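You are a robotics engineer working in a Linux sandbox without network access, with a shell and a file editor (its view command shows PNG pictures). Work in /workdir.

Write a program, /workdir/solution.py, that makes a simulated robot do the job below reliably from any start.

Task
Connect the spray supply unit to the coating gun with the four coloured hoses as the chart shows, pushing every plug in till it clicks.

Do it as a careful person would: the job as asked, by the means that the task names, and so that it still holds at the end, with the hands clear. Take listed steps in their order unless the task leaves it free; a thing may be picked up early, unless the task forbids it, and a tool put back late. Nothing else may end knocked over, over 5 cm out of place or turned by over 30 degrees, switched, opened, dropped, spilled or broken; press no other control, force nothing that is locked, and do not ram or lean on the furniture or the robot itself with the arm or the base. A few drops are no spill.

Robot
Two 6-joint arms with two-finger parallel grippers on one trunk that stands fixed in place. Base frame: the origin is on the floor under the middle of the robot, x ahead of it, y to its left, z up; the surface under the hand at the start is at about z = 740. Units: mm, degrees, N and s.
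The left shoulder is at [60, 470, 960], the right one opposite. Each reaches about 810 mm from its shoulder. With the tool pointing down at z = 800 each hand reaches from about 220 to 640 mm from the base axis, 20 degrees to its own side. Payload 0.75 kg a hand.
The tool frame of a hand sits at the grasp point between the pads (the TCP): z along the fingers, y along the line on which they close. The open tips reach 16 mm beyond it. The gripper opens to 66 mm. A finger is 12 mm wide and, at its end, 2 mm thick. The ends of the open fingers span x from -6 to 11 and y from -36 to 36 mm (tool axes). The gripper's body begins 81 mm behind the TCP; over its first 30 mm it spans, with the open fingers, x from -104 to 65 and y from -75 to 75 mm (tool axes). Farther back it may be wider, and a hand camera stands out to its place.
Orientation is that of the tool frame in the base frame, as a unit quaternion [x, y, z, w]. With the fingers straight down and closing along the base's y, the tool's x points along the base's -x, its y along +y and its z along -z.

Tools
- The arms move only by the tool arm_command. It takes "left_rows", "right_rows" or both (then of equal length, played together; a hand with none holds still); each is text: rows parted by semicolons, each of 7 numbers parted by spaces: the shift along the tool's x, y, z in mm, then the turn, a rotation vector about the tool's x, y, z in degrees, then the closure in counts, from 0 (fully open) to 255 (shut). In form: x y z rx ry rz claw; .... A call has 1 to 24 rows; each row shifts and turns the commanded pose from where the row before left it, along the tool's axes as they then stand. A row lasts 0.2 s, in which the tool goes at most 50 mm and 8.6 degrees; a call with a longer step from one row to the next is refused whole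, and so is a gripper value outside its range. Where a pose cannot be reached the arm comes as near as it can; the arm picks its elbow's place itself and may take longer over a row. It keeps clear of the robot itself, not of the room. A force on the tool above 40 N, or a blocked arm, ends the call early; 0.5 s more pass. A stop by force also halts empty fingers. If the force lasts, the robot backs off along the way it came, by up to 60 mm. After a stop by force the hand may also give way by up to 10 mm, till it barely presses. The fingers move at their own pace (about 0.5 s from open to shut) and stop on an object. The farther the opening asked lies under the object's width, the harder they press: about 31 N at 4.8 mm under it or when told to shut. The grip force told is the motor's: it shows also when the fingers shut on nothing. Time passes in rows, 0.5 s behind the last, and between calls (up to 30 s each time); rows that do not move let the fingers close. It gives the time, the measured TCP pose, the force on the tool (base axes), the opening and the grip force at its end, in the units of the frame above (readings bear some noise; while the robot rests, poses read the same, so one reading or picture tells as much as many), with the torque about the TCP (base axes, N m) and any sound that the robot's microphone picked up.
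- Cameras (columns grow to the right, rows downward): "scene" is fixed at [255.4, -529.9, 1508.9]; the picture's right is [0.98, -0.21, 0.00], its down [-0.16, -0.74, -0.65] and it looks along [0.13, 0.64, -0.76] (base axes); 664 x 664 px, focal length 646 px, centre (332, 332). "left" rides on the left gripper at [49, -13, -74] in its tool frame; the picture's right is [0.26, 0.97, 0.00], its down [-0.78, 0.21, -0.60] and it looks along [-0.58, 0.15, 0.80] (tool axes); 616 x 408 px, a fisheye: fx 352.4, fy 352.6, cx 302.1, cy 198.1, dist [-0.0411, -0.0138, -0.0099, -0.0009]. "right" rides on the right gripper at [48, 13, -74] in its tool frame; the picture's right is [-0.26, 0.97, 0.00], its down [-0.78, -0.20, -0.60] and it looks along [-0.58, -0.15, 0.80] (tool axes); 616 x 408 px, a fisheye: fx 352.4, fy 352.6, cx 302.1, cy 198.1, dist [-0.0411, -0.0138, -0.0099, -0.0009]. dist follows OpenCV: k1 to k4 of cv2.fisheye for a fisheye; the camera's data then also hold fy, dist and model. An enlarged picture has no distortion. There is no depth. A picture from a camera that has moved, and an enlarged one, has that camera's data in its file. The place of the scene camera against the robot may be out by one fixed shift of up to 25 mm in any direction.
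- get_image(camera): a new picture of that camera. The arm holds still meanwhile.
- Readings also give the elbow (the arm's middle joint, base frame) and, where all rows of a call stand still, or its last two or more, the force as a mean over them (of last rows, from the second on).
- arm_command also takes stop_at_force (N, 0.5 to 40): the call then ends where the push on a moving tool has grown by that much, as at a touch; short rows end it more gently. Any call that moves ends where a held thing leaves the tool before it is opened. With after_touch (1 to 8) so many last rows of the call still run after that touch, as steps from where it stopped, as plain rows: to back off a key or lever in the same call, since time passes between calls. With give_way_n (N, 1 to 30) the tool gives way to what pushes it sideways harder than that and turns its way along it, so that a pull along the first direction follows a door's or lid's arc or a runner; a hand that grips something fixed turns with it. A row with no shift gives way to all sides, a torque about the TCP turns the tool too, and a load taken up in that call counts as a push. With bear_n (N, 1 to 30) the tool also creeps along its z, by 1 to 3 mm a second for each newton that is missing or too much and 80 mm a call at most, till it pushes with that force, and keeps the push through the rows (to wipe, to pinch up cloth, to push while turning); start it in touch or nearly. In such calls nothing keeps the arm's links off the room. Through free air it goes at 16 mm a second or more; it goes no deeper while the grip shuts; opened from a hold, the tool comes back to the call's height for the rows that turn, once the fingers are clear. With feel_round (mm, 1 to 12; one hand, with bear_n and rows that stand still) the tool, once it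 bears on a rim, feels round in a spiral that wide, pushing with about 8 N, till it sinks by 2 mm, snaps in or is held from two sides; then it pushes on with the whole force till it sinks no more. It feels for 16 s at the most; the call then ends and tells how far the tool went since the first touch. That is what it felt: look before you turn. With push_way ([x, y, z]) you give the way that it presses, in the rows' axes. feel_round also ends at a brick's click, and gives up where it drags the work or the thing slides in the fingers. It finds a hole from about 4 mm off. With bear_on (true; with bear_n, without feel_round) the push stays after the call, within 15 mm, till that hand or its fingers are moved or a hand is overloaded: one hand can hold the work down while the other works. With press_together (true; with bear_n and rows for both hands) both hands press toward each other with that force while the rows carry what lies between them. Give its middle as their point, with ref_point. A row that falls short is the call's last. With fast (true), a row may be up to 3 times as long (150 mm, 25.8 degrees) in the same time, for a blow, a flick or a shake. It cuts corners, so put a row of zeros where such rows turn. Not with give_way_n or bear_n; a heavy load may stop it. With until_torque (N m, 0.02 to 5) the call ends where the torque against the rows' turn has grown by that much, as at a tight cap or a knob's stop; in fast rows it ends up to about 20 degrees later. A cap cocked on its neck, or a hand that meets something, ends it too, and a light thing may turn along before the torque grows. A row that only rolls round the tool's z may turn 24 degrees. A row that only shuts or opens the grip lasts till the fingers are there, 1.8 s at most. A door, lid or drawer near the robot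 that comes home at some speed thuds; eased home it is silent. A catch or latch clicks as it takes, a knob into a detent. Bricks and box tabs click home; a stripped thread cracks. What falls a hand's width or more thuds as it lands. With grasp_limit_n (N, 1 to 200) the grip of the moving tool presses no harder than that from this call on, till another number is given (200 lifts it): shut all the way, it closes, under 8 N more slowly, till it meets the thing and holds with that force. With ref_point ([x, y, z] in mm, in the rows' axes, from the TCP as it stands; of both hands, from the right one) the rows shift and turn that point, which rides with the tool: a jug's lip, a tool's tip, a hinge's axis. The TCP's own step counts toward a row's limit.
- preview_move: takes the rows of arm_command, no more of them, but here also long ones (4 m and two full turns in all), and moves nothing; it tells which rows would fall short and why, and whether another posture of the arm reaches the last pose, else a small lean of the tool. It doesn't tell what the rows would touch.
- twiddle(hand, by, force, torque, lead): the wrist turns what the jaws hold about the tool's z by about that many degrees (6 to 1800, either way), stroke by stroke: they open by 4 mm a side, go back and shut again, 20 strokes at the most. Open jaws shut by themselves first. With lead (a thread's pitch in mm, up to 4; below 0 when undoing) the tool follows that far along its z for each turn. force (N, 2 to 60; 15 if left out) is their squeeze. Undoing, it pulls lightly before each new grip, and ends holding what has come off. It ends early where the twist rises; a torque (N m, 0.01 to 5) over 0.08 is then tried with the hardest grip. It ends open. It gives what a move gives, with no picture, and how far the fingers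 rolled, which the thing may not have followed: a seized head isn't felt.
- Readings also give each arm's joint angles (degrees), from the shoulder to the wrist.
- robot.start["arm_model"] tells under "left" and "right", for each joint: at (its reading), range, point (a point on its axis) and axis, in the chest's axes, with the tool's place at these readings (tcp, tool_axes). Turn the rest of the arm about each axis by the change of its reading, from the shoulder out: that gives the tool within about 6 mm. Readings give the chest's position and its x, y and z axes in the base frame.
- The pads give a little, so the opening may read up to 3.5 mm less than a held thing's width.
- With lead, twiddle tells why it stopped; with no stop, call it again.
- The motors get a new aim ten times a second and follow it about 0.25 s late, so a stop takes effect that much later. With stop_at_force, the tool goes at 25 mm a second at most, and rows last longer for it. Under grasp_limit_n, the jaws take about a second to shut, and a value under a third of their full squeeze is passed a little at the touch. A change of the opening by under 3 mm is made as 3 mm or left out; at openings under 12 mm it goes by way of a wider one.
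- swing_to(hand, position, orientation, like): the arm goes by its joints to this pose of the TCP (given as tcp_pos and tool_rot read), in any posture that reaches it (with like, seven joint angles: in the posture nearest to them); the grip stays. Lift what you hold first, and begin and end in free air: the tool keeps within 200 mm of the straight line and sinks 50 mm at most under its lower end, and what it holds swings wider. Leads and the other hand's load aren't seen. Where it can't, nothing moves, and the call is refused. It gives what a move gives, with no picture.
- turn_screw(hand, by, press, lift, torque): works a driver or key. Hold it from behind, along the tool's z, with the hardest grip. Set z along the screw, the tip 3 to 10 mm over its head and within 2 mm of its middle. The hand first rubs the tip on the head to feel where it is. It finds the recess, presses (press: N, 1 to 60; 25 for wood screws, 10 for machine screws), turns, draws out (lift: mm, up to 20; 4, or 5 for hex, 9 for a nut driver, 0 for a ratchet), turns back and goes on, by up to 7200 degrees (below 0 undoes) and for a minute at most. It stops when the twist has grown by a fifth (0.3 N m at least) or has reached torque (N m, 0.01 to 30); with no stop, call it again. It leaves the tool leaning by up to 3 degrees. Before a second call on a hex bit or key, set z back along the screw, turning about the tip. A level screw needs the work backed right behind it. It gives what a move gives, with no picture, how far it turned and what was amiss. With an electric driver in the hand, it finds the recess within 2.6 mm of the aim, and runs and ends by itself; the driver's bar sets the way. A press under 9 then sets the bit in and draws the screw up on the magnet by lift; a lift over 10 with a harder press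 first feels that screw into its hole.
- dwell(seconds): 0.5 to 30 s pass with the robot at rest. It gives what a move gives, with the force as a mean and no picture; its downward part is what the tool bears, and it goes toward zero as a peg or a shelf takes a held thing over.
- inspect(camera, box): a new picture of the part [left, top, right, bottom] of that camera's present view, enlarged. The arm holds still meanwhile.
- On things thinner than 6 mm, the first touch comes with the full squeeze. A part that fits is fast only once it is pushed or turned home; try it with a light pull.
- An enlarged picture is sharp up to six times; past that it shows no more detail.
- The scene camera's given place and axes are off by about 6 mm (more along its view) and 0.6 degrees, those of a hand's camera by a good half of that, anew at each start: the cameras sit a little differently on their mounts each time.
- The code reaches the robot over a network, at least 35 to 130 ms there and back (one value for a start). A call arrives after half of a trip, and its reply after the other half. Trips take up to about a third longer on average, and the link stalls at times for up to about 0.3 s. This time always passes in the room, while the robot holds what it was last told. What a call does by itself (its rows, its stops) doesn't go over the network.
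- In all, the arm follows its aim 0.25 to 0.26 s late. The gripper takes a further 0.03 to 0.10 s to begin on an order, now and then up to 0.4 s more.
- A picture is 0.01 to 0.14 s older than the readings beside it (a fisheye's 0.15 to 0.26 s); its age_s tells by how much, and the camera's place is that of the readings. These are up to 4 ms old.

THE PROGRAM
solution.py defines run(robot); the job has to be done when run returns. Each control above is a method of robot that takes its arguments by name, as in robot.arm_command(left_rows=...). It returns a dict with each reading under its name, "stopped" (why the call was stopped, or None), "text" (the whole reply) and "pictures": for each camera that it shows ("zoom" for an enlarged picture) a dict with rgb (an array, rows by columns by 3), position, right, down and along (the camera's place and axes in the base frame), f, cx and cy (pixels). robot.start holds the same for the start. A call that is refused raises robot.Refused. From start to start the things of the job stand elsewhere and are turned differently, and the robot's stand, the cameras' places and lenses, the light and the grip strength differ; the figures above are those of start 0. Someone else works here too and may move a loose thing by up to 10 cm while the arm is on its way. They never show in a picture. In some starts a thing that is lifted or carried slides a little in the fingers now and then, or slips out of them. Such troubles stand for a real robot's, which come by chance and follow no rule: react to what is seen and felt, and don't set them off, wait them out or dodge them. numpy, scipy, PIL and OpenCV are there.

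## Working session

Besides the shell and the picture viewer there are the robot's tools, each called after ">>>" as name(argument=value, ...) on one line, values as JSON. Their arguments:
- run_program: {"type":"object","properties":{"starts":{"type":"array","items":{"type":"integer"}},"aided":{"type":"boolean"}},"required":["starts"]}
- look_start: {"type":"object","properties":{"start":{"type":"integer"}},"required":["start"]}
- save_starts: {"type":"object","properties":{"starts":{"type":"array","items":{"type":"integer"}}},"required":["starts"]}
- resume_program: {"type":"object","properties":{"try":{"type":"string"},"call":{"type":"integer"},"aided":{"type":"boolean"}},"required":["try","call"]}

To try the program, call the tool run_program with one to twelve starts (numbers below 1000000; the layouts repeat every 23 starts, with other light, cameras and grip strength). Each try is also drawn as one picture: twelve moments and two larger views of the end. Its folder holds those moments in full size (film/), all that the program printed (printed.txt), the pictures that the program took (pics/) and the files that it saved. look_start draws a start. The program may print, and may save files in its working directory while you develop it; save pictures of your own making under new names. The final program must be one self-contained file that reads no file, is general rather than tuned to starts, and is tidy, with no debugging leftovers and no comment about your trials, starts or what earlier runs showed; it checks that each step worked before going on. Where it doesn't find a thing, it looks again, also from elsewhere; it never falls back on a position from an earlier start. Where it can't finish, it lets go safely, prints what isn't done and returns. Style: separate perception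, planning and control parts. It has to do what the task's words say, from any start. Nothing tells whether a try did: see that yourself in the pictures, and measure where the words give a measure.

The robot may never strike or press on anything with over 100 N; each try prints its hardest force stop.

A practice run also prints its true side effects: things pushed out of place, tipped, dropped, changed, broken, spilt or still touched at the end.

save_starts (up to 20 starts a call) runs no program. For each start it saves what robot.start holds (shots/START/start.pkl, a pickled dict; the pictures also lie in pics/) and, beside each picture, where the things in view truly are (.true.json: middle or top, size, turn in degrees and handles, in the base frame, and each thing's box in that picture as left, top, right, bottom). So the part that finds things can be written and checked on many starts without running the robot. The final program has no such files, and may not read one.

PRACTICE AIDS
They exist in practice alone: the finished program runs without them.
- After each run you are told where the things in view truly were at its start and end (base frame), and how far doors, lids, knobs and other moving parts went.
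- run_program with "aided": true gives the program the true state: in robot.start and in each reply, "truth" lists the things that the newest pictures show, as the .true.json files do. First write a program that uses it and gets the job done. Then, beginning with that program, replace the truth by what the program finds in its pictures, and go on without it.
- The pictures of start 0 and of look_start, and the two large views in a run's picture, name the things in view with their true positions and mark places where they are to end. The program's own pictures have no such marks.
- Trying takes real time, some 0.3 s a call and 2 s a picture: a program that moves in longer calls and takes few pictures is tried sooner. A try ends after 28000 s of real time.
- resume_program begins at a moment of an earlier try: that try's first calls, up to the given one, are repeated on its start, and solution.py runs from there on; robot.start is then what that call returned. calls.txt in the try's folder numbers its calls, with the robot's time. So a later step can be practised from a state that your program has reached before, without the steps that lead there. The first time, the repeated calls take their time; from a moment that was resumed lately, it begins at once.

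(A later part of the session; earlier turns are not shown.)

```bash
cd /workdir; cat parts/00_head.py parts/10_vision.py
```

```text
"""Connects the spray supply unit to the coating gun with four hoses, as the chart shows.

The file has three parts. Perception finds sockets, plugs and the chart in the pictures of the hand
cameras. Planning chooses hands, grasps and paths. Control moves the arms and checks every step.
Lengths are in mm and angles in degrees.
"""
import copy
import itertools
import re
from contextlib import suppress
from dataclasses import dataclass, field, replace
from functools import cached_property, partial

import cv2
import numpy as np
from scipy.optimize import least_squares
from scipy.spatial.transform import Rotation

# The bench and the two units. The units face the robot; each has a row of four sockets.
TABLE = 740.0
SOCKET_Z = TABLE + 50.5
SOCKET_PITCH = 46.0
RING_RADIUS = {'supply': 10.3, 'gun': 10.12}  # the ring's dark rim shows only on the light face
UNIT_HALF_WIDTH = 107.0
UNIT_DEPTH = 110.0
UNIT_HEIGHT = {'supply': 110.0, 'gun': 90.0}
UNIT_TOP_LOAD = {'supply': (12.0, 125.0), 'gun': (15.0, 135.0)}  # gauges, gun: set back by, height
OUTWARD = {'supply': 1, 'gun': -1}  # the way along y that leads away from the other unit
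LABEL_SIZE = {'supply': (45.0, 15.0), 'gun': (26.0, 25.0)}

# The chart leans back behind the units. Each of its bars joins two fields that name sockets.
CHART_LEAN = 19.0
FIELD_SIZE = {'supply': (150.0, 52.0), 'gun': (80.0, 52.0)}

# A plug, in its own frame: the origin is the middle of the hexagon, x points to the tip.
HEX_RADIUS = 8.5
HEX_HALF = 12.8
PLUG_HALF = 23.0
FERRULE_END = 4.25
SEAT = 10.8  # from the middle of a plug that is home to the front of the socket's ring
HOSE_LENGTH = 470.0
HOSE_REACH = 390.0  # along the table, from a socket to the loose end of its hose
VIVID = ('blue', 'yellow', 'red')  # the fourth hose is white

# How a loose plug may lie: the height of its middle, and how far its tip dips. Its hose can hold it up.
FLAT, NOSE_DOWN = (HEX_RADIUS, 0), (14, 30)
ON_TABLE = [FLAT, NOSE_DOWN, (17, 12), (27, 15)]
ALOFT = list(itertools.product(range(40, 141, 10), (0, -20, 20)))  # dragged onto other hoses, or onto a unit

# The gripper, in the tool frame.
TIP_Z = 16.0
TIP_X = (-1.3, 9.0)
FULL_OPENING = 66.0

X_AXIS, Y_AXIS, Z_AXIS = np.eye(3)


def unit_vector(v):
    return v / np.maximum(np.linalg.norm(v, axis=-1, keepdims=True), 1e-9)


def turn(vector):
    return Rotation.from_rotvec(vector, degrees=True).as_matrix()


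def turn_of(matrix):
    return Rotation.from_matrix(matrix).as_rotvec(degrees=True)


def grid(*axes):
    return np.stack(np.meshgrid(*axes, indexing='ij'), -1).reshape(-1, len(axes)).astype(float)


@dataclass(frozen=True, eq=False)
class Pose:
    """A place and an orientation, or a stack of them."""
    p: np.ndarray
    R: np.ndarray = field(default_factory=lambda: np.eye(3))

    def __matmul__(self, other):
        return Pose(self.p + other.p @ self.R.T, self.R @ other.R)

    def inverse(self):
        return Pose(-self.p @ self.R, self.R.T)

    def place(self, points):
        return points @ np.swapaxes(self.R, -1, -2) + (self.p if self.p.ndim == 1 else self.p[:, None])

    def local(self, points):
        return (points - self.p) @ self.R

    def shifted(self, by):
        return Pose(self.p + by, self.R)

    def varied(self, change):
        """The pose after a shift, then a yaw, pitch and roll, all in its own axes."""
        change = np.asarray(change, float)
        return self @ Pose(change[..., :3], Rotation.from_euler('ZYX', change[..., 3:], degrees=True).as_matrix())

    @property
    def heading(self):
        return np.degrees(np.arctan2(self.R[1, 0], self.R[0, 0]))

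    @property
    def tilt(self):
        return np.degrees(np.arcsin(self.R[2, 0]))


@dataclass(frozen=True, eq=False)
class Box:
    """A block whose sides lie along the base axes."""
    low: np.ndarray
    high: np.ndarray

    def distance(self, points):
        gap = np.maximum(self.low - points, points - self.high)
        return np.linalg.norm(np.maximum(gap, 0), axis=-1) + np.minimum(gap.max(-1), 0)

    def planes(self, margin=0.0):
        return np.vstack([np.eye(3), -np.eye(3)]), np.r_[self.high, -self.low] + margin


# ======================================================================================================
# Perception
# ======================================================================================================

def ramp(value, low, high):
    return np.clip((value - low) / (high - low), 0, 1)


def sample(image, pixels):
    """The image's values at these pixels, which may come in an array of any shape."""
    flat = pixels.reshape(-1, 2).astype(np.float32)
    padded = np.resize(flat, (len(flat) // 1000 + 1, 1000, 2)) if len(flat) else np.zeros((1, 1, 2), np.float32)
    values = cv2.remap(image, padded, None, cv2.INTER_LINEAR, borderMode=cv2.BORDER_REPLICATE)
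    return values.reshape(-1, *image.shape[2:])[:len(flat)].reshape(pixels.shape[:-1] + image.shape[2:])


def hidden_by(planes, eye, points):
    """Whether the line from the eye to each point passes through the convex body inside the planes."""
    normals, offsets = planes
    room = offsets - normals @ eye
    rate = (points - eye) @ normals.T
    at = room / np.where(np.abs(rate) < 1e-9, 1e-9, rate)
    return np.where(rate < 0, at, 0).max(-1).clip(0) < np.where(rate >= 0, at, 1).min(-1).clip(None, 1)


def finger_planes(opening, side, margin):
    """One finger as a wedge, in the tool frame; side is +1 or -1."""
    normals = np.array([[0, 0, 1], [0, -side, -0.105], [0, side, 0.46], [-1, 0, 0.39], [1, 0, 0.34], [1, 0, 0],
                        [0, 0, -1]])
    at_tip = np.array([0, -opening / 2, opening / 2 + 2, -TIP_X[0], TIP_X[1], TIP_X[1] + 13, TIP_Z + 62])
    return normals, at_tip + normals[:, 2] * TIP_Z + margin


class View:
    """A picture of a hand camera, with the poses of that camera and of its hand."""

    def __init__(self, picture, hand, mount, opening, joints=None, cast=1.0):
        self.picture, self.hand, self.mount, self.opening = picture, hand, mount, opening
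        self.joints, self.cast = joints, cast
        self.size = np.array(picture['rgb'].shape[1::-1])
        self.camera = hand @ mount
        self.eye = self.camera.p
        self.focal = np.array([picture['f'], picture.get('fy', picture['f'])])
        self.centre = np.array([picture['cx'], picture['cy']])
        self.bend = np.r_[picture['dist'][::-1], 1] if picture.get('model') == 'fisheye' else None

    def project(self, points):
        local = self.camera.local(points)
        if self.bend is None:
            return local[..., :2] / np.maximum(local[..., 2:], 1) * self.focal + self.centre
        angle = np.minimum(np.arctan2(np.hypot(local[..., :1], local[..., 1:2]), local[..., 2:]), 1.3)
        return unit_vector(local[..., :2]) * angle * np.polyval(self.bend, angle ** 2) * self.focal + self.centre

    def ray(self, pixels):
        flat = (np.asarray(pixels, float) - self.centre) / self.focal
        angle = radius = np.linalg.norm(flat, axis=-1, keepdims=True)
        if self.bend is None:
            angle = np.arctan(radius)
        else:
            for _ in range(8):
                angle = np.minimum(radius / np.polyval(self.bend, angle ** 2), 1.3)
        return np.concatenate([unit_vector(flat) * np.sin(angle), np.cos(angle)], -1) @ self.camera.R.T

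    def at_height(self, pixels, z):
        ray = self.ray(pixels)
        return self.eye + ray * (z - self.eye[2]) / np.minimum(ray[..., 2:], -1e-3)

    def scale(self, point):
        """Pixels to a millimetre at the point."""
        return self.focal[0] / np.linalg.norm(point - self.eye)

    def shows(self, points, boxes=(), margin=1.0):
        """Whether each point is in the picture, and not behind a finger or one of the boxes."""
        pixels = self.project(points)
        seen = ((pixels > 2) & (pixels < self.size - 3)).all(-1)
        for side in (1, -1):
            seen &= ~hidden_by(finger_planes(self.opening, side, margin), self.mount.p, self.hand.local(points))
        for box in boxes:
            seen &= ~hidden_by(box.planes(), self.eye, points)
        return seen

    @cached_property
    def rgb(self):
        balanced = np.minimum(self.picture['rgb'] / self.cast, 255 / np.max(self.cast))
        return cv2.GaussianBlur(balanced.astype(np.float32), (0, 0), 0.7)

    @cached_property
    def tone(self):
        return cv2.GaussianBlur(np.sqrt(self.picture['rgb'].astype(np.float32) / 255 + 0.02), (0, 0), 1.0)

    @cached_property
    def goldness(self):
        red, green, blue = cv2.split(self.rgb)
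        return (np.minimum(red, green) - blue) / (green + 20)

    @cached_property
    def colours(self):
        """For each hose colour, how much each pixel looks like it, from 0 to 1. Brass counts as yellow."""
        red, green, blue = cv2.split(self.rgb)
        darkest = np.minimum(np.minimum(red, green), blue)
        glare = ramp(darkest, 105, 130)
        yellower, redder = np.minimum(red, green) - blue, red - np.maximum(green, blue)
        maps = {'yellow': np.maximum(ramp(self.goldness, 0.2, 0.42), glare * ramp(yellower, 30, 48))
                * ramp(green / (red + 1), 0.45, 0.6),
                'red': np.maximum(ramp(redder / (red + 20), 0.25, 0.42), glare * ramp(redder, 17, 30)),
                'blue': np.maximum(ramp((blue - np.maximum(green, 1.25 * red)) / (blue + 20), 0.1, 0.25),
                                   glare * ramp(blue - red, 15, 27) * ramp(blue - green, 5, 15))}
        tint = 1 - darkest / (np.maximum(np.maximum(red, green), blue) + 1)
        size = int(np.clip(36 * self.focal[0] / (self.eye[2] - TABLE), 15, 401))
        ground = cv2.morphologyEx(darkest, cv2.MORPH_OPEN, np.ones((size, size), np.uint8))
        ground = np.maximum(ground, 0.75 * np.median(darkest[green > 1.12 * red + 3].tolist() or [80]))
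        maps['white'] = (ramp(darkest / ground, 1.15, 1.45) * ramp(tint, 0.24, 0.15) * ramp(green / (red + 1), 1.2, 1.1)
                         * (1 - np.maximum(maps['red'], maps['blue'])))
        return maps


def colour_cast(view):
    """The camera's gain in each colour against green, from the grey of the fingers."""
    pixels = grid(*(np.arange(10, side - 10, 4) for side in view.size))
    grey = sample(view.rgb, pixels[~view.shows(view.eye + 300 * view.ray(pixels), margin=-3)]) + 1
    return np.median(grey / grey[:, 1:2], axis=0) ** 0.8


# ----- Fitting outlines to the edges in a picture

def line(start, end, count):
    """Points along a straight edge, clear of its ends, with their tangents."""
    start, end = np.asarray(start, float), np.asarray(end, float)
    along = np.linspace(0.1, 0.9, count)[:, None]
    return np.hstack([start + along * (end - start), np.tile(unit_vector(end - start), (count, 1))])


def arc(centre, radius, first, second, angles):
    """Points along a circle, with their tangents."""
    cos, sin = np.cos(np.radians(angles))[:, None], np.sin(np.radians(angles))[:, None]
    return np.hstack([centre + radius * (cos * first + sin * second), cos * second - sin * first])


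def projected_outline(view, pose, outline):
    pixels = view.project(pose.place(outline[:, :3]))
    along = unit_vector(view.project(pose.place(outline[:, :3] + 0.1 * outline[:, 3:])) - pixels)
    return pixels, along[..., ::-1] * [-1, 1]


def nearest_edges(image, pixels, normals, reach, faint):
    """How far along each normal the likeliest edge lies, in pixels, and its strength from 0 to 1."""
    steps = np.arange(-reach - 2, reach + 2.01, 0.5)
    tangents = normals[:, None, ::-1] * [1, -1]
    rows = pixels[:, None] + normals[:, None] * steps[:, None]
    values = sum(sample(image, rows + side * tangents) for side in (-2, 0, 2)) / 3
    rise = np.linalg.norm(values[:, 6:] - values[:, :-6], axis=2)
    offsets = (steps[6:] + steps[:-6])[1:-1] / 2
    before, here, after = rise[:, :-2], rise[:, 1:-1], rise[:, 2:]
    strength = ((here >= before) & (here >= after)) * here ** 2 / (here ** 2 + faint ** 2)
    best = np.arange(len(pixels)), (strength * np.exp(-(offsets / reach) ** 2)).argmax(1)
    bend = np.minimum(before[best] - 2 * here[best] + after[best], -1e-6)
    return offsets[best[1]] + np.clip(0.25 * (before[best] - after[best]) / bend, -0.5, 0.5), strength[best]


def fit_outline(view, outline_at, prior, spread, change, reaches, faint=0.035):
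    """Moves an outline onto the picture's edges.

    The pose is the prior after a change (see Pose.varied) whose parts are expected within spread.
    outline_at(pose) gives the edges that can be seen; reaches tells how far to look in each round, in mm.
    An edge with the contrast faint counts half. Returns the pose and the share of the outline that lies on edges.
    """
    change, spread = np.array(change, float), np.array(spread, float)
    scale = view.scale(prior.p)
    support = 0.0
    for reach in np.maximum(np.array(reaches) * scale, 1.5):
        outline = outline_at(prior.varied(change))
        if len(outline) < 12:
            return prior, 0.0
        pixels, normals = projected_outline(view, prior.varied(change), outline)
        offsets, strength = nearest_edges(view.tone, pixels, normals, reach, faint)
        targets = pixels + normals * offsets[:, None]
        noise = max(reach / 4, 0.5)
        for _ in range(4):
            nudged = prior.varied(change + np.vstack([np.zeros(6), 0.01 * np.eye(6)]))
            misses = ((view.project(nudged.place(outline[:, :3])) - targets) * normals).sum(-1) / noise
            slopes = (misses[1:] - misses[0]) / 0.01
            weights = 0.5 * strength / (1 + misses[0] ** 2)
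            change -= np.linalg.solve((slopes * weights) @ slopes.T + np.diag(spread ** -2),
                                      (slopes * weights) @ misses[0] + change / spread ** 2)
        support = np.mean(strength * np.exp(-(misses[0] * noise / max(0.15 * scale, 1.0)) ** 2))
    return prior.varied(change), support


# ----- The camera's place on the hand

def fingertip_outline(opening, side):
    """The edges of the fingertips that the camera sees; it sits on the side -side of the tool's y."""
    (front, back), half = TIP_X, opening / 2
    edges = [line((back, side * half, TIP_Z), (back + 6.3, side * half, TIP_Z - 20), 10),
             line((back, -side * (half + 1), TIP_Z), (back + 4.4, -side * (half + 2.4), TIP_Z - 14), 10)]
    for y in (half, -half):
        edges += [line((back, y, TIP_Z), (front, y, TIP_Z), 8),
                  line((front, y, TIP_Z), (front - 2.8, y, TIP_Z - 14), 10)]
    return np.vstack(edges)


def measure_mount(views):
    """The camera's true pose in the tool frame, from where the open fingertips show in views in that frame."""
    first = views[0]
    outline = fingertip_outline(first.opening, -np.sign(first.mount.p[1]))
    across, along = np.arange(-9, 9.1, 0.75), np.arange(-19.5, 19.6, 1.5)
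    shifts = grid(across, across, along) @ first.mount.R.T
    normals = projected_outline(first, first.hand, outline)[1]
    pixels = first.project(outline[:, :3] + shifts[:, None])
    score = 0
    for view in views:
        inner, outer = (sample(view.tone, pixels + step * normals) for step in (-2, 2))
        rise = np.linalg.norm(outer - inner, axis=-1)
        score = score + (rise / (rise + 0.05)).mean(1)
    start = np.r_[shifts[score.argmax()], 0, 0, 0]
    fits = [fit_outline(view, lambda pose: outline, view.hand, [4, 4, 4, 0.01, 0.01, 0.01], start, [1, 0.7, 0.5])
            for view in views]
    best = max(support for _, support in fits)
    return first.mount.shifted(-np.median([pose.p for pose, support in fits if support >= 0.8 * best], axis=0))


# ----- Sockets

def nothing(points):
    return np.zeros(points.shape[:-1], bool)


def find_rings(view, centre, half_size, hidden=nothing):
    """The brass rings of the sockets, as points in the upright plane through centre, the clearest first."""
    ys, zs = (np.arange(-half, half + 0.1) for half in half_size)
    points = centre + grid([0], ys, zs).reshape(len(ys), len(zs), 3)
    seen = view.shows(points) & ~hidden(points)
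    pixels = view.project(points)
    gold, light = sample(view.goldness, pixels).clip(0, 0.6), sample(view.tone[..., 0], pixels)
    radius = np.hypot(*np.mgrid[-18:19, -18:19])

    def mean(image, inner, outer):
        kernel = ((radius >= inner) & (radius <= outer)).astype(np.float32)
        share, total = (cv2.filter2D(part.astype(np.float32), -1, kernel / kernel.sum(), borderType=cv2.BORDER_CONSTANT)
                        for part in (seen, image * seen))
        return total / np.maximum(share, 1e-3), share

    (hole, hole_seen), (ring, ring_seen) = mean(light, 0, 2.3), mean(light, 5.5, 9)
    score = (mean(gold, 5.5, 9)[0] - mean(gold, 14, 17)[0]) * (0.4 + ramp(hole / (ring + 0.01), 1, 0.5))
    score = (score * (hole < 0.97 * ring) * (hole_seen > 0.5) * (ring_seen > 0.5)).astype(np.float32)
    peaks = (score > 0.11) & (score == cv2.dilate(score, np.ones((25, 25), np.uint8)))
    return points[peaks][np.argsort(-score[peaks])]


def fit_ring(view, guess, radius, spread, hidden=nothing):
    """The middle of a socket's ring, ranged by its size, and how well the ring's outline fits."""
    circle = arc(np.zeros(3), radius, Y_AXIS, Z_AXIS, np.arange(0, 360, 3.0))

    def outline_at(pose):
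        points = pose.place(circle[:, :3])
        return circle[view.shows(points) & ~hidden(points)]

    pose, support = fit_outline(view, outline_at, Pose(guess), [*spread, 1, 1, 0.1], np.zeros(6),
                                [2, 1.4, 1, 0.7, 0.6], faint=0.15)
    return pose.p, support


# ----- Plugs

def lying(place, heading):
    return Pose(np.array(place, float), turn([0, 0, heading]))


def postured(view, plug, posture):
    """The plug in another posture, where the view shows it in the same place."""
    height, dip = posture
    return lying(view.at_height(view.project(plug.p), TABLE + height), plug.heading).varied([0, 0, 0, 0, dip, 0])


def round_plug(plug, margin):
    """The corners of a block round the plug."""
    return plug.place(grid([-1, 1], [-1, 1], [-1, 1]) * [PLUG_HALF + margin, HEX_RADIUS + margin, margin / 2])


def behind_plug(view, plug):
    """A test for whether the plug hides points from the view."""
    half = np.array([PLUG_HALF - 4, HEX_RADIUS, HEX_RADIUS])
    planes = Box(-half - 8 * X_AXIS, half - 5 * X_AXIS).planes(0.7)
    return lambda points: hidden_by(planes, plug.local(view.eye), plug.local(points))


def plug_match(view, colour, poses, boxes=()):
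    """How well the picture's colours fit a plug in each of a stack of poses, from about 0 to 1."""
    axis, sight = poses.R[:, :, 0], unit_vector(poses.p - view.eye)
    side = np.cross(axis, sight)
    sin = np.linalg.norm(side, axis=1, keepdims=True).clip(0.25, 1)
    side, bulge = side / sin, np.sqrt(1 - sin ** 2) / sin
    from_behind = (axis * sight).sum(1, keepdims=True) > 0

    def seen_as(name, along, across):
        along = np.broadcast_to(along, (len(axis), np.shape(along)[-1]))
        points = (poses.p[:, None, None] + along[:, :, None, None] * axis[:, None, None]
                  + np.array(across)[:, None] * side[:, None, None]).reshape(len(axis), -1, 3)
        seen = view.shows(points, boxes, margin=0.5)
        values = sample(view.colours[name], view.project(points))
        return ((values * seen).sum(1) + 0.3) / (seen.sum(1) + 0.6), seen.mean(1)

    front = HEX_HALF + 6.5 * bulge
    rear = np.where(from_behind, -HEX_HALF + 7.5 * bulge, -HEX_HALF - 6.5 * bulge)
    body, shown = seen_as(colour, rear + 2 + np.linspace(0, 1, 6) * (front - rear - 4), [-5.5, -2.5, 0, 2.5, 5.5])
    beside = seen_as(colour, np.linspace(-9, 11, 5), [-11.5, -10, 10, 11.5])[0]
    ahead = seen_as(colour, front + np.array([2.5, 5]) / sin, [-6, -4.5, 4.5, 6])[0]
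    neck = seen_as(colour, np.minimum(rear, -HEX_HALF - 5 * bulge) - [5, 8], [-8.5, -7.5, 7.5, 8.5])[0]
    ferrule = seen_as('yellow', np.minimum(rear, -HEX_HALF + 3 * bulge) - [2.5, 4.5, 6.5], [-2.5, 0, 2.5])[0]
    hose = seen_as(colour, np.array([-27, -31, -35]), [-2, 0, 2])[0]
    return (body * (0.4 + 0.4 * ferrule + 0.2 * hose) - 0.4 * beside - 0.3 * ahead - 0.1 * neck) * ramp(shown, 0.3, 0.7)


def best_match(view, colour, prior, spread, boxes=(), rounds=5):
    """Narrows a random search round the prior. Returns the best change (see Pose.varied) and its match."""
    rng = np.random.default_rng(0)
    spread = np.array(spread, float)
    middle, width = np.zeros(6), spread
    for _ in range(rounds):
        changes = middle + width * rng.standard_normal((300, 6))
        scores = plug_match(view, colour, prior.varied(changes), boxes) - 0.01 * ((changes / spread) ** 2).sum(1)
        elite = changes[np.argsort(-scores)[:25]]
        middle, width = elite.mean(0), elite.std(0) + 0.08 * spread
    return middle, plug_match(view, colour, prior.varied(middle[None]), boxes)[0]


def plug_places(view, colour, height):
    """Where the colour shows as thick as a plug at this height, the thickest first, and how far it extends there."""
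    thickness = cv2.distanceTransform((view.colours[colour] > 0.5).astype(np.uint8), cv2.DIST_L2, 5)
    thickness = cv2.GaussianBlur(thickness, (0, 0), 1.5)
    rows, columns = np.nonzero((thickness > 2) & (thickness == cv2.dilate(thickness, np.ones((7, 7), np.uint8))))
    places = view.at_height(np.c_[columns, rows], TABLE + height)
    ranges = np.linalg.norm(places - view.eye, axis=1)
    radii = thickness[rows, columns] * ranges / view.focal[0]
    with_brass = (np.maximum(view.colours[colour], view.colours['yellow']) > 0.4).astype(np.uint8)
    _, parts, sizes, _ = cv2.connectedComponentsWithStats(cv2.dilate(with_brass, np.ones((3, 3), np.uint8)))
    spans = sizes[parts[rows, columns]][:, [cv2.CC_STAT_WIDTH, cv2.CC_STAT_HEIGHT]].max(1) * ranges / view.focal[0]
    likely = (radii > 4.6) & (radii < 15) & (ranges < 2 * (view.eye[2] - TABLE) + 60)
    order = np.argsort(-radii[likely])
    return places[likely][order], spans[likely][order]


def find_plugs(view, colour, boxes, area, aloft):
    """The plugs of this colour in the area, on the table or also aloft, roughly: (pose, match), the clearest first."""
    found = []
    for height, dip in [FLAT, NOSE_DOWN] + (ALOFT[::6] if aloft else []):
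        doubt, shortest = (0, 0) if (height, dip) == FLAT else (0.15, 45)  # rare; only its hose tells it from a nut
        places, spans = plug_places(view, colour, height)
        starts = grid([-4, 0, 4], [-4, 0, 4], [0], np.arange(0, 360, 15), [dip], [0])
        tried = []
        for place in places[view.shows(places, boxes) & area(places) & (spans > shortest)]:
            if len(tried) == 10 or any(np.linalg.norm(place - other) < 12 for other in tried):
                continue
            tried.append(place)
            scores = plug_match(view, colour, Pose(place).varied(starts), boxes) - doubt
            if scores.max() > 0.3:
                prior = Pose(place).varied(starts[scores.argmax()])
                change, match = best_match(view, colour, prior, [4, 3, 0.5, 10, 1, 0.1], boxes, rounds=4)
                found.append((postured(view, prior.varied(change), (height, dip)), match - doubt))
    found.sort(key=lambda plug: -plug[1])
    return [(pose, match) for k, (pose, match) in enumerate(found)
            if match > 0.55 and all(np.linalg.norm(pose.p - other.p) > 25 for other, _ in found[:k])]


def seated(socket):
    """The pose of a plug that is home in the socket."""
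    return Pose(socket - SEAT * X_AXIS)


def find_in_socket(view, colour, socket, boxes):
    """Like find_plugs, for a plug that sticks in the socket, home or not."""
    prior = seated(socket - 3 * X_AXIS)
    change, match = best_match(view, colour, prior, [4, 3, 2, 4, 5, 0.1], boxes)
    return [(prior.varied(change), match)] if match > 0.55 and np.abs(change[:3]).max() < 11 else []


def plug_outline(view, pose):
    """The edges of the hexagon and of the ferrule's end that the view shows."""
    eye = pose.local(view.eye)
    angles = np.radians(np.arange(0, 360, 60))
    corners = HEX_RADIUS * np.c_[0 * angles, np.sin(angles), np.cos(angles)]
    middles = (corners + np.roll(corners, -1, 0)) / 2
    facing = ((eye - middles) * middles).sum(1) > 0
    half = HEX_HALF * X_AXIS
    edges = []
    for k, corner in enumerate(corners):
        if facing[k] or facing[k - 1]:
            edges.append(line(corner - half, corner + half, 12))
        if facing[k]:
            edges += [line(corner + end, corners[(k + 1) % 6] + end, 7) for end in (half, -half)]
    up = unit_vector(eye * [0, 1, 1])
    edges.append(arc(-(PLUG_HALF - 0.4) * X_AXIS, FERRULE_END, up, np.cross(X_AXIS, up), np.linspace(-70, 70, 10)))
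    edges = np.vstack(edges)
    return edges[view.shows(pose.place(edges[:, :3]), margin=0.4)]


def fit_plug(view, colour, prior, spread, boxes=()):
    """The exact pose of a plug near the prior, how well its edges fit and how well its colours do."""
    spread = np.r_[spread, 1e3]
    rough = best_match(view, colour, prior, np.r_[spread[:5], 0.1], boxes)[0]
    fits = []
    for start, roll in itertools.product((rough[:5], np.zeros(5)), (0, 15, 30, 45)):
        pose, support = fit_outline(view, lambda at: plug_outline(view, at), prior, spread, np.r_[start, roll],
                                    [2.5, 2, 1.4, 1, 0.6, 0.4])
        fits.append((pose, support, plug_match(view, colour, pose.varied(np.zeros((1, 6))), boxes)[0]))
    return max(fits, key=lambda fit: fit[1] + 0.5 * fit[2])


def fit_loose_plug(view, colour, prior, spread, boxes, aloft):
    """Like fit_plug, but the plug may lie in quite another posture if it is aloft or its outline is unclear."""
    fits = [fit_plug(view, colour, prior, spread, boxes)]
    if aloft or fits[0][1] < 0.5:
        others = (fit_plug(view, colour, postured(view, prior, posture), spread, boxes)
                  for posture in ON_TABLE + (ALOFT if aloft else []))
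        fits += [(plug, support, match) for plug, support, match in others if support > 0.55 and match > 0.5]
    return max(fits, key=lambda fit: fit[1])


def stand_out(view, colour, socket, boxes):
    """How far the plug stands out of its seat: infinite if the socket is empty, NaN if that is unclear."""
    fits = [fit_plug(view, colour, seated(socket - out * X_AXIS), [2.5, 2.5, 2, 2, 2], boxes) for out in (0, 4, 8)]
    plug, support, _ = max(fits, key=lambda fit: fit[1])
    if support > 0.45:
        return seated(socket).p[0] - view.at_height(view.project(plug.p), socket[2])[0]
    return np.inf if len(find_rings(view, socket, (20, 20))) else np.nan
```

```bash
cd /workdir; cat parts/20_plan.py
```

```text
# ======================================================================================================
# Planning
# ======================================================================================================

def tool_axes(yaw, pitch, roll=0.0):
    """The tool's orientation. At yaw 0 a held plug points ahead; pitch leans the fingertips that way."""
    angles = np.stack(np.broadcast_arrays(yaw, roll, np.negative(pitch)), -1)
    return Rotation.from_euler('ZXY', angles, degrees=True).as_matrix() * [-1, 1, -1]


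def body_room(hands):
    """How far the hand stays from where the robot would stop it to spare its own stand."""
    stand = Box(np.array([-400, -700, 0.0]), np.array([125, 700, 810.0]))
    return (stand.distance(hands.place(np.array([[-16, 0, -117.0], [-12, 0, -39]]))) - [128, 95]).min(-1)


class Chain:
    """The joints of one arm."""
    MOVING = [0, 1, 3, 4, 5, 6]
    MARGIN = np.array([8, 5, 8, 8, 8, 4])
    LONGEST_REACH = 580.0  # from the shoulder to the wrist; farther out, friction swamps the force reading
    SHORTEST_REACH = 205.0
    HAND_LENGTH = 200.0

    def __init__(self, start, side):
        model = start['arm_model'][side]
        chest = Pose(np.array(start['chest position'], float), np.array(start['chest axes'], float).T)
        self.side = side
        self.outward = 1 if side == 'left' else -1
        self.rest = np.array(model['at'], float)[self.MOVING]
        self.limits = np.array(model['range'], float)[self.MOVING]
        self.points = chest.place(np.array(model['point'], float)[self.MOVING])
        self.axes = unit_vector(np.array(model['axis'], float)[self.MOVING] @ chest.R.T)
        self.tool = chest @ Pose(np.array(model['tcp'], float),
                                 Rotation.from_matrix(np.transpose(model['tool_axes'])).as_matrix())
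        self.shoulder = np.array([60, self.outward * 470, 960.0])
        self.limits[3], self.limits[4, 0] = (-133, 133), 7  # the wrist neither straightens nor flips over
        self.given = self

    def corrected(self, errors):
        """The chain as it truly is: errors holds those of the six joints' zeros, and the tool's shift and turn."""
        true = copy.copy(self.given)
        true.rest = self.given.rest - errors[:6]
        true.tool = self.given.tool @ Pose(errors[6:9], turn(errors[9:]))
        return true

    def forward(self, joints):
        """The tool's pose, and how it changes with each joint."""
        link, axes, points = Pose(np.zeros(3)), [], []
        for axis, point, angle in zip(self.axes, self.points, np.radians(joints - self.rest)):
            axes.append(link.R @ axis)
            points.append(link.place(point))
            swing = cv2.Rodrigues(axis * angle)[0]
            link = link @ Pose(point - swing @ point, swing)
        tool = link @ self.tool
        return tool, np.hstack([np.cross(axes, tool.p - np.array(points)), self.HAND_LENGTH * np.array(axes)]).T

    def solve(self, pose, joints):
        """The joint angles for a pose, nearest to the given ones, and by how much they miss it."""
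        for _ in range(25):
            tool, slopes = self.forward(joints)
            error = np.r_[pose.p - tool.p, self.HAND_LENGTH * cv2.Rodrigues(pose.R @ tool.R.T)[0].ravel()]
            miss = np.linalg.norm(error)
            if miss < 0.01:
                break
            step = slopes.T @ np.linalg.solve(slopes @ slopes.T + min(4 * miss, 400) * np.eye(6), error)
            joints = joints + np.degrees(step) * min(1, 0.3 / np.abs(step).max())
        return joints, miss

    def angles(self, pose):
        """Yaw, pitch and roll of the tool, with the yaw in the range that this wrist can turn through."""
        yaw, roll, pitch = Rotation.from_matrix(pose.R * [-1, 1, -1]).as_euler('ZXY', degrees=True)
        lowest = -180 - 40 * self.outward
        return np.array([(yaw - lowest) % 360 + lowest, -pitch, roll])

    def between(self, start, end, stride):
        """Poses from start to end, at most a stride and 7 degrees apart."""
        first, last = self.angles(start), self.angles(end)
        count = int(max(np.linalg.norm(end.p - start.p) / stride, np.abs(last - first).sum() / 7)) + 1
        return [Pose(start.p + (end.p - start.p) * part, tool_axes(*(first + (last - first) * part)))
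                for part in np.arange(1, count + 1) / count]

    def stretch(self, pose):
        return np.linalg.norm(pose.p - self.HAND_LENGTH * pose.R[..., 2] - self.shoulder, axis=-1)

    def strain(self, hands):
        """A cost for poses near the ends of the arm's range."""
        stretch = self.stretch(hands)
        return (0.04 * np.clip(stretch - 525, 0, None) + 0.1 * np.clip(30 - body_room(hands), 0, None)
                + 100 * ((stretch > self.LONGEST_REACH - 5) | (stretch < self.SHORTEST_REACH) | (body_room(hands) < 3)))

    def reaches(self, pose):
        if not self.SHORTEST_REACH < self.stretch(pose) < self.LONGEST_REACH:
            return False
        joints = self.rest
        for waypoint in self.between(self.tool, pose, 1e3)[::-6][::-1]:
            joints, miss = self.solve(waypoint, joints)
        return (miss < 1 and body_room(self.given.forward(joints)[0]) > 12
                and np.all((joints > self.limits[:, 0] + self.MARGIN) & (joints < self.limits[:, 1] - self.MARGIN)))


def hand_points(opening):
    """Points on the fingers, the rail, the camera and the motor, in the tool frame."""
    parts = [grid([-26, 0, 26], np.linspace(-76, 76, 17), [-72, -102]),
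             grid([-45, -70, -95, -120], [-30, 0, 30], [-90, -140]),
             grid([45, 68], [-28, 0, 28], [-68, -100]),
             grid([-42, 42], [-42, 42], [-130, -165, -200])]
    for height in (0, 4, 9, 16, 24, 34, 44, 54, 64, 74):
        rise = min(height, 64)
        outer = opening / 2 + 2 + min(0.44 * height, 25)
        parts.append(grid(np.linspace(TIP_X[0] - 1 - 0.38 * rise, TIP_X[1] + 1 + 0.34 * rise, 3),
                          [-outer, -opening / 2, opening / 2, outer], [TIP_Z - height]))
    return np.vstack(parts)


def clearance(hands, opening, boxes):
    """How far the hand stays from the boxes, in each of a stack of poses. Errors grow from the tips up."""
    points = hand_points(opening)
    doubt = 0.03 * (TIP_Z - points[:, 2])
    placed = hands.place(points)
    return np.min([np.full(len(placed), 100.0)] + [(box.distance(placed) - doubt).min(-1) for box in boxes], axis=0)


def stacked(poses):
    return Pose(np.array([pose.p for pose in poses]), np.array([pose.R for pose in poses]))


def backed(hand, by):
    return hand.shifted(-by * hand.R[:, 2])


def viewpoint(chain, mount, target, distance, ways, boxes):
    """The first pose of these (yaw, pitch) that the arm reaches, with the target between the fingers; or None."""
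    for yaw, pitch in ways:
        axes = tool_axes(yaw, pitch)
        hand = Pose(target - axes @ mount.place(distance * Z_AXIS), axes)
        if hand.p[2] > TABLE + 70 and clearance(stacked([hand]), FULL_OPENING, boxes) > 20 and chain.reaches(hand):
            return hand
    return None


def inward(chain, pitch, yaws=(0, 15, 30, 45, 60)):
    """Ways to look at something from the front, turning ever more to the other arm's side."""
    return [(-yaw * chain.outward, pitch + lean) for yaw in yaws for lean in (0, 12, -12, 24)]


def downward(heading):
    """Ways to look down at something, the steepest first, turned as near as may be to the heading."""
    return sorted(itertools.product(range(-120, 121, 30), (-10, 2, 14, 26)),
                  key=lambda way: way[1] + 0.1 * abs(way[0] - heading))


def route(chain, start, goal, opening, boxes):
    """Waypoints from start to goal: straight if they are close, otherwise up, over and down."""
    wanted = min(12, clearance(stacked([start, goal]), opening, boxes).min() - 1)
    near = np.linalg.norm(goal.p - start.p) < 60 and np.abs(chain.angles(goal) - chain.angles(start)).max() < 30
    for height in [0] * int(near) + [TABLE + 100, TABLE + 130, TABLE + 160]:
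        ends = [end.shifted(-unit_vector(end.R[:, 2] - Z_AXIS) * 1.03 * max(height - end.p[2], 0))
                for end in (start, goal)]
        stops = [start, *ends, goal]
        path = [pose for a, b in zip(stops, stops[1:]) for pose in chain.between(a, b, 12)]
        if clearance(stacked(path), opening, boxes).min() >= wanted:
            break
    return [stop for stop, last in zip(stops[1:], stops) if stop is goal or np.linalg.norm(stop.p - last.p) > 1]


def plug_box(socket):
    return Box(socket - [SEAT + PLUG_HALF, HEX_RADIUS, HEX_RADIUS], socket + [0, HEX_RADIUS, HEX_RADIUS])


@dataclass(frozen=True)
class Grasp:
    """A way to take a lying plug: by its hexagon, or by its hose right behind the ferrule."""
    skew: float
    pitch: float
    roll: float
    along: float
    opening: float

    @property
    def on_hose(self):
        return self.along < -PLUG_HALF

    @property
    def width(self):
        return 8.0 if self.on_hose else 18.0

    @cached_property
    def hand(self):
        """The hand's pose in the plug's frame as the fingers meet it, with their tips down at the table."""
        axes = tool_axes(self.skew, self.pitch, self.roll)
        pad = np.array([np.mean(TIP_X), 0, TIP_Z])
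        corners = grid(TIP_X, [-self.width / 2 - 1, self.width / 2 + 1], [TIP_Z]) - pad
        depth = ((corners @ axes.T)[:, 2].min() + 9.0) / -axes[2, 2]
        return Pose(self.along * X_AXIS - axes @ (pad - depth * Z_AXIS), axes)

    def on(self, plug):
        """The hand's pose as the fingers meet this plug. Behind a plug that dips, the hose lies higher."""
        level = lying(plug.p, plug.heading)
        dips = self.on_hose and plug.tilt < -10
        return level.shifted(dips * self.along * (plug.R[:, 0] - level.R[:, 0])) @ self.hand

    @cached_property
    def depth(self):
        return TIP_Z - self.hand.local(self.along * X_AXIS)[2]

    @cached_property
    def upright(self):
        """The hand's pose in the plug's frame once the plug lies square in the fingers, and they stand level."""
        hand = replace(self, skew=180 * (self.skew == 180)).hand
        return Pose(np.zeros(3), turn([-np.degrees(np.arctan(hand.R[2, 1] / hand.R[1, 1])), 0, 0])) @ hand

    @property
    def rise(self):
        """How much farther back a rolled hand has to stay while its fingers are open."""
        return (self.opening - self.width) / 2 * np.tan(np.radians(abs(self.roll)))

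    @property
    def risk(self):
        """A cost for grasps that are askew, narrow or shallow, and so may miss or hold badly."""
        narrow, shallow = self.opening < 25, max((4.3 if self.on_hose else 6.8) - self.depth, 0)
        return (abs(self.skew) % 180 * (0.3 if narrow else 0.12) + 0.08 * abs(self.roll) + 2.0 * shallow ** 2 + narrow
                + 2 * (self.skew == 180) + 3 * self.on_hose)


def either_way(*values):
    return sorted({sign * value for value in values for sign in (1, -1)})


USUAL_GRASP = Grasp(0, 26, 0, -3, 28)
PLUGGING_GRASPS = [Grasp(*values) for values in itertools.product(
    either_way(0, 10, 20), (22, 15, 30, 38), either_way(0, 10, 18), (-3, -7, 2), (28, 22))]
SHIFTING_GRASPS = [Grasp(*values) for values in itertools.chain(
    itertools.product((0, 15, -15, 180), either_way(0, 15), either_way(0, 15, 25), either_way(0, 7), (26, 22)),
    itertools.product((0, 15, -15, 180), either_way(0, 15), either_way(0, 20, 30, 38), (-31,), (15,)),
    itertools.product(either_way(0, 15), (30, 42), either_way(0, 15), (0, -7), (26,)))]


def grasp_costs(grasps, plug, obstacles, boxes):
    """The hand's pose for each grasp, and a cost that grows with the risk of missing or of touching something."""
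    hands = stacked([backed(grasp.on(plug), grasp.rise) for grasp in grasps])
    costs = np.array([grasp.risk for grasp in grasps])
    openings = np.array([grasp.opening for grasp in grasps])
    for opening in set(openings):
        some = openings == opening
        chosen = Pose(hands.p[some], hands.R[some])
        room = clearance(chosen, opening, boxes)
        costs[some] += 0.25 * np.clip(7 - room, 0, None) ** 2
        local = np.einsum('gpi,gij->gpj', obstacles - chosen.p[:, None], chosen.R)
        local[..., 1] = np.abs(local[..., 1])
        normals, offsets = (np.delete(part, 1, 0) for part in finger_planes(opening, 1, 1.0))
        costs[some] += 0.5 * (offsets - local @ normals.T).min(-1, initial=3).clip(0).sum(1)
    return hands, costs


def slide_free(plug, grasp, obstacles):
    """The shift along its axis that takes a plug from under a hose that lies across it, before it is lifted."""
    level = lying(plug.p, plug.heading)
    along, across, _ = level.local(obstacles).T
    for slide, low, high in ((-35, grasp.along + 8, 45), (45, grasp.along - 40, grasp.along + 8)):
        sides = np.sign(across[(low < along) & (along < high) & (np.abs(np.abs(across) - 15) < 7)])
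        if min((sides > 0).sum(), (sides < 0).sum()) > 5:
            return slide * level.R[:, 0]
    return np.zeros(3)


def plugging_pose(grip, socket, roll, short=0.0, lean=(0, 0)):
    """The hand's pose that holds the plug in the socket, or so much short of it; grip is the hand in the plug's frame.

    A plug jams when it is a few degrees askew. Its tip is raised a little, since the push will lower it;
    lean raises it further and turns it to the left.
    """
    axes = turn([0, -2 - lean[0], lean[1]])
    return Pose(socket - short * X_AXIS, axes) @ Pose(-SEAT * X_AXIS, turn([roll, 0, 0])) @ grip


def best_roll(chain, grip, socket, boxes):
    """The roll about the plug's axis that suits the arm best for plugging, and its cost."""
    upright = -chain.angles(grip)[2]
    leans = np.arange(-40, 41, 5.0)
    hands = stacked([plugging_pose(grip, socket, upright + lean) for lean in leans])
    tight = np.clip(5 - clearance(hands, 24, boxes), 0, None)
    costs = 0.0015 * leans ** 2 + 1.3 * chain.strain(hands) + 0.25 * tight ** 2
    return upright + leans[costs.argmin()], costs.min()


@dataclass(frozen=True, eq=False)
class Plan:
    side: str
    grasp: Grasp
    hand: Pose
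    cost: float
    plugs_in: bool


def cheapest(chain, grasps, hands, costs, plugs_in):
    costs = costs + chain.strain(hands)
    return [Plan(chain.side, grasps[k], Pose(hands.p[k], hands.R[k]), costs[k], plugs_in)
            for k in np.argsort(costs)[:150] if costs[k] < 80]


def plugging_plans(chain, plug, obstacles, socket, boxes):
    """Grasps with which this arm might take the plug and push it into the socket."""
    grasps = PLUGGING_GRASPS
    if abs(plug.tilt) > 10:
        grasps = grasps + [replace(grasp, pitch=grasp.pitch + plug.tilt) for grasp in grasps]
    hands, costs = grasp_costs(grasps, plug, obstacles, boxes)
    plugging = {}
    for k, grasp in enumerate(grasps):
        key = grasp.pitch, grasp.along
        if key not in plugging:
            held = replace(grasp, skew=0, pitch=grasp.pitch - plug.tilt, roll=0)
            plugging[key] = (best_roll(chain, held.hand, socket, boxes)[1] + 0.06 * abs(held.pitch - 22)
                             + 2 * max(held.pitch - 42, 0) + 0.15 * abs(held.along + 3))
        costs[k] += plugging[key]
    return cheapest(chain, grasps, hands, costs, True)


def shifting_plans(chain, plug, obstacles, boxes):
    """Grasps with which this arm might move the plug to a better place."""
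    hands, costs = grasp_costs(SHIFTING_GRASPS, plug, obstacles, boxes)
    costs += [0.05 * abs(grasp.pitch) + 0.1 * abs(grasp.along) * (not grasp.on_hose) for grasp in SHIFTING_GRASPS]
    return cheapest(chain, SHIFTING_GRASPS, hands, costs, False)


@dataclass(eq=False)
class Link:
    """One end of a hose, and the socket that it belongs in."""
    colour: str
    unit: str
    index: int
    socket: np.ndarray
    place: np.ndarray  # where its plug was last seen, or is first looked for
    other: 'Link' = None
    under: set = field(default_factory=set)  # the links whose hoses lie across this end's way
    pinned_by: set = field(default_factory=set)  # those whose hoses lie on its plug
    plug: Pose = None
    done: bool = False
    lost: bool = False  # whether its plug was sought on the table in vain
    pressed: bool = False  # whether its plug has had a second push
    tries: int = 0
    shifts: int = 0
    handicaps: dict = field(default_factory=lambda: {'left': 0.0, 'right': 0.0})

    def __str__(self):
        return f'{self.colour} hose to socket {self.index + 1} of the {self.unit} unit'

    @property
    def outward(self):
        return OUTWARD[self.unit]

    @property
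    def in_socket(self):
        return self.plug is not None and np.linalg.norm(self.plug.p - seated(self.socket).p) < 17

    @property
    def aloft(self):
        return self.plug is not None and self.plug.p[2] > TABLE + 35 and not self.in_socket

    @property
    def exposed(self):
        """Whether the plug lies so far out that it may be pushed off the table, or too close to the robot."""
        return self.place[0] < max(self.socket[0] - 190, 262)

    @property
    def rest(self):
        """Where the plug comes to lie when the other end of its hose is plugged in first."""
        return np.array([self.place[0], self.other.socket[1] + self.outward * HOSE_REACH, TABLE + HEX_RADIUS])

    def beyond(self, places):
        """How far outward of the socket the places lie."""
        return self.outward * (places[..., 1] - self.socket[1])

    def drag_other(self):
        """Notes that this end has been moved, and the other one with it."""
        if not self.other.done:
            y = self.place[1] - self.outward * (HOSE_LENGTH + 2 * PLUG_HALF)
            place = self.other.place * [1, 0, 1] + y * Y_AXIS
            self.other.plug, self.other.place = None, self.other.rest if self.done else place

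    def cramped(self, place):
        """Whether a plug at the place lies close against the unit's face."""
        middle = self.socket[1] + (self.index - 1.5) * SOCKET_PITCH
        return int(place[0] > self.socket[0] - 35 and abs(place[1] - middle) < UNIT_HALF_WIDTH + PLUG_HALF)

    def covers(self, place):
        """Whether the hose, once plugged in, hangs over the place. Near the socket it is most in the way."""
        angles = np.radians(np.arange(0, 91, 10))
        bow = self.socket[:2] - np.c_[36 + 165 * np.sin(angles), self.outward * 130 * (1 - np.cos(angles))]
        return (np.linalg.norm(bow - place[:2], axis=1) < np.interp(angles, [0.2, 0.6], [45, 25])).any()


def urgency(link):
    """Hoses near the table's edge go first, before others can sweep them off it, and are finished at once."""
    return 300 - link.place[0] if link.other.done else -min(link.place[0], link.other.place[0])


def burials(link, plugged):
    """How many plugs have to be taken from under the plugged links' hoses, if a hose goes on with this end."""
    places = [link.place] if link.other.done else [link.place, link.other.rest]
    return sum(any(each.covers(place) for each in plugged if each.colour != link.colour) for place in places)


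def trapped(links, plugged):
    """The colours of the hoses that have a buried plug, whichever end they go on with."""
    ends = [link for link in links if link not in plugged]
    return {link.colour for link in ends} - {link.colour for link in ends if not burials(link, plugged)}


def awkwardness(link):
    """A cost for beginning a hose with this end. The other end is better pulled than pushed, and left in the open."""
    far = link.other
    pushed = far.beyond(far.rest) - far.beyond(far.place)
    return ((80 if far.exposed else 0.5 * max(pushed, 0)) + 0.15 * max(-pushed, 0) + 0.3 * link.place[0]
            + 60 * (link.cramped(link.place) + far.cramped(far.rest)))


def lateness(link, links):
    """The link with the least lateness goes next. An end that is lifted from under a loose hose would drag it."""
    plugged = [each for each in links if each.done]
    cost = -max(urgency(each) for each in links if not each.done and (each is link or link in each.under))
    cost += 1000 * any(not each.done for each in link.under) + 150 * max(link.tries - link.shifts - 1, 0)
    cost += 3500 * any(not each.done for each in link.pinned_by)
    cost += 500 * (not link.other.done and burials(link, plugged) > burials(link.other, plugged))
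    cost += 1500 * len(trapped(links, [*plugged, link]) - trapped(links, plugged) - {link.colour})
    return cost + 0.01 * awkwardness(link)


def plan_spot(chains, carrier, link, grasp, least, view, boxes):
    """A clear place that the carrier reaches with the link's plug, and from which an arm can plug it in; or None.

    The place lies well away from the table's edge, and if possible at least so far beyond the socket.
    """
    plug, socket = link.plug, link.socket
    heading = link.outward * np.clip((link.outward * plug.heading + 90) % 360 - 90, 55, 90)
    places = grid(socket[0] - np.arange(70, 170, 15), plug.p[1] + np.arange(-220, 221, 20), [TABLE + HEX_RADIUS])
    points = places[:, None] + grid(np.arange(-30, 31, 4), np.arange(-24, 25, 4), [-3]) @ turn([0, 0, heading]).T
    covered = np.max([sample(image, view.project(points)) for image in view.colours.values()], axis=0)
    beyond = link.beyond(places)
    costs = (60 * np.where(view.shows(points), covered, 0.12).mean(1) + 0.015 * np.linalg.norm(places - plug.p, axis=1)
             + 0.1 * np.clip(beyond - max(link.beyond(plug.p), least + 40), 0, None)
             + 0.05 * np.clip(least - beyond, 0, None) + 0.06 * np.clip(socket[0] - 130 - places[:, 0], 0, None)
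             + link.other.done * 0.3 * np.clip(np.linalg.norm(places - link.other.socket, axis=1) - 440, 0, None))
    spots = [lying(place, heading) for place in places]
    hands, next_hands = (stacked([spot @ hand for spot in spots]) for hand in (grasp.upright, USUAL_GRASP.hand))
    costs += carrier.strain(hands) + 100 * (clearance(hands, grasp.opening, boxes) < 10)
    pluggers = [chain for chain in chains if best_roll(chain, USUAL_GRASP.hand, socket, [])[1] < 50]
    costs += np.min([chain.strain(next_hands) for chain in pluggers or chains], axis=0).clip(0, 20)
    costs += 0.3 * np.clip(15 - clearance(next_hands, USUAL_GRASP.opening, boxes), 0, None)
    for k in np.argsort(costs)[:80]:
        hand = spots[k] @ grasp.upright
        if costs[k] < 100 and carrier.reaches(hand) and carrier.reaches(backed(hand, 70)):
            return spots[k]
    return None
```

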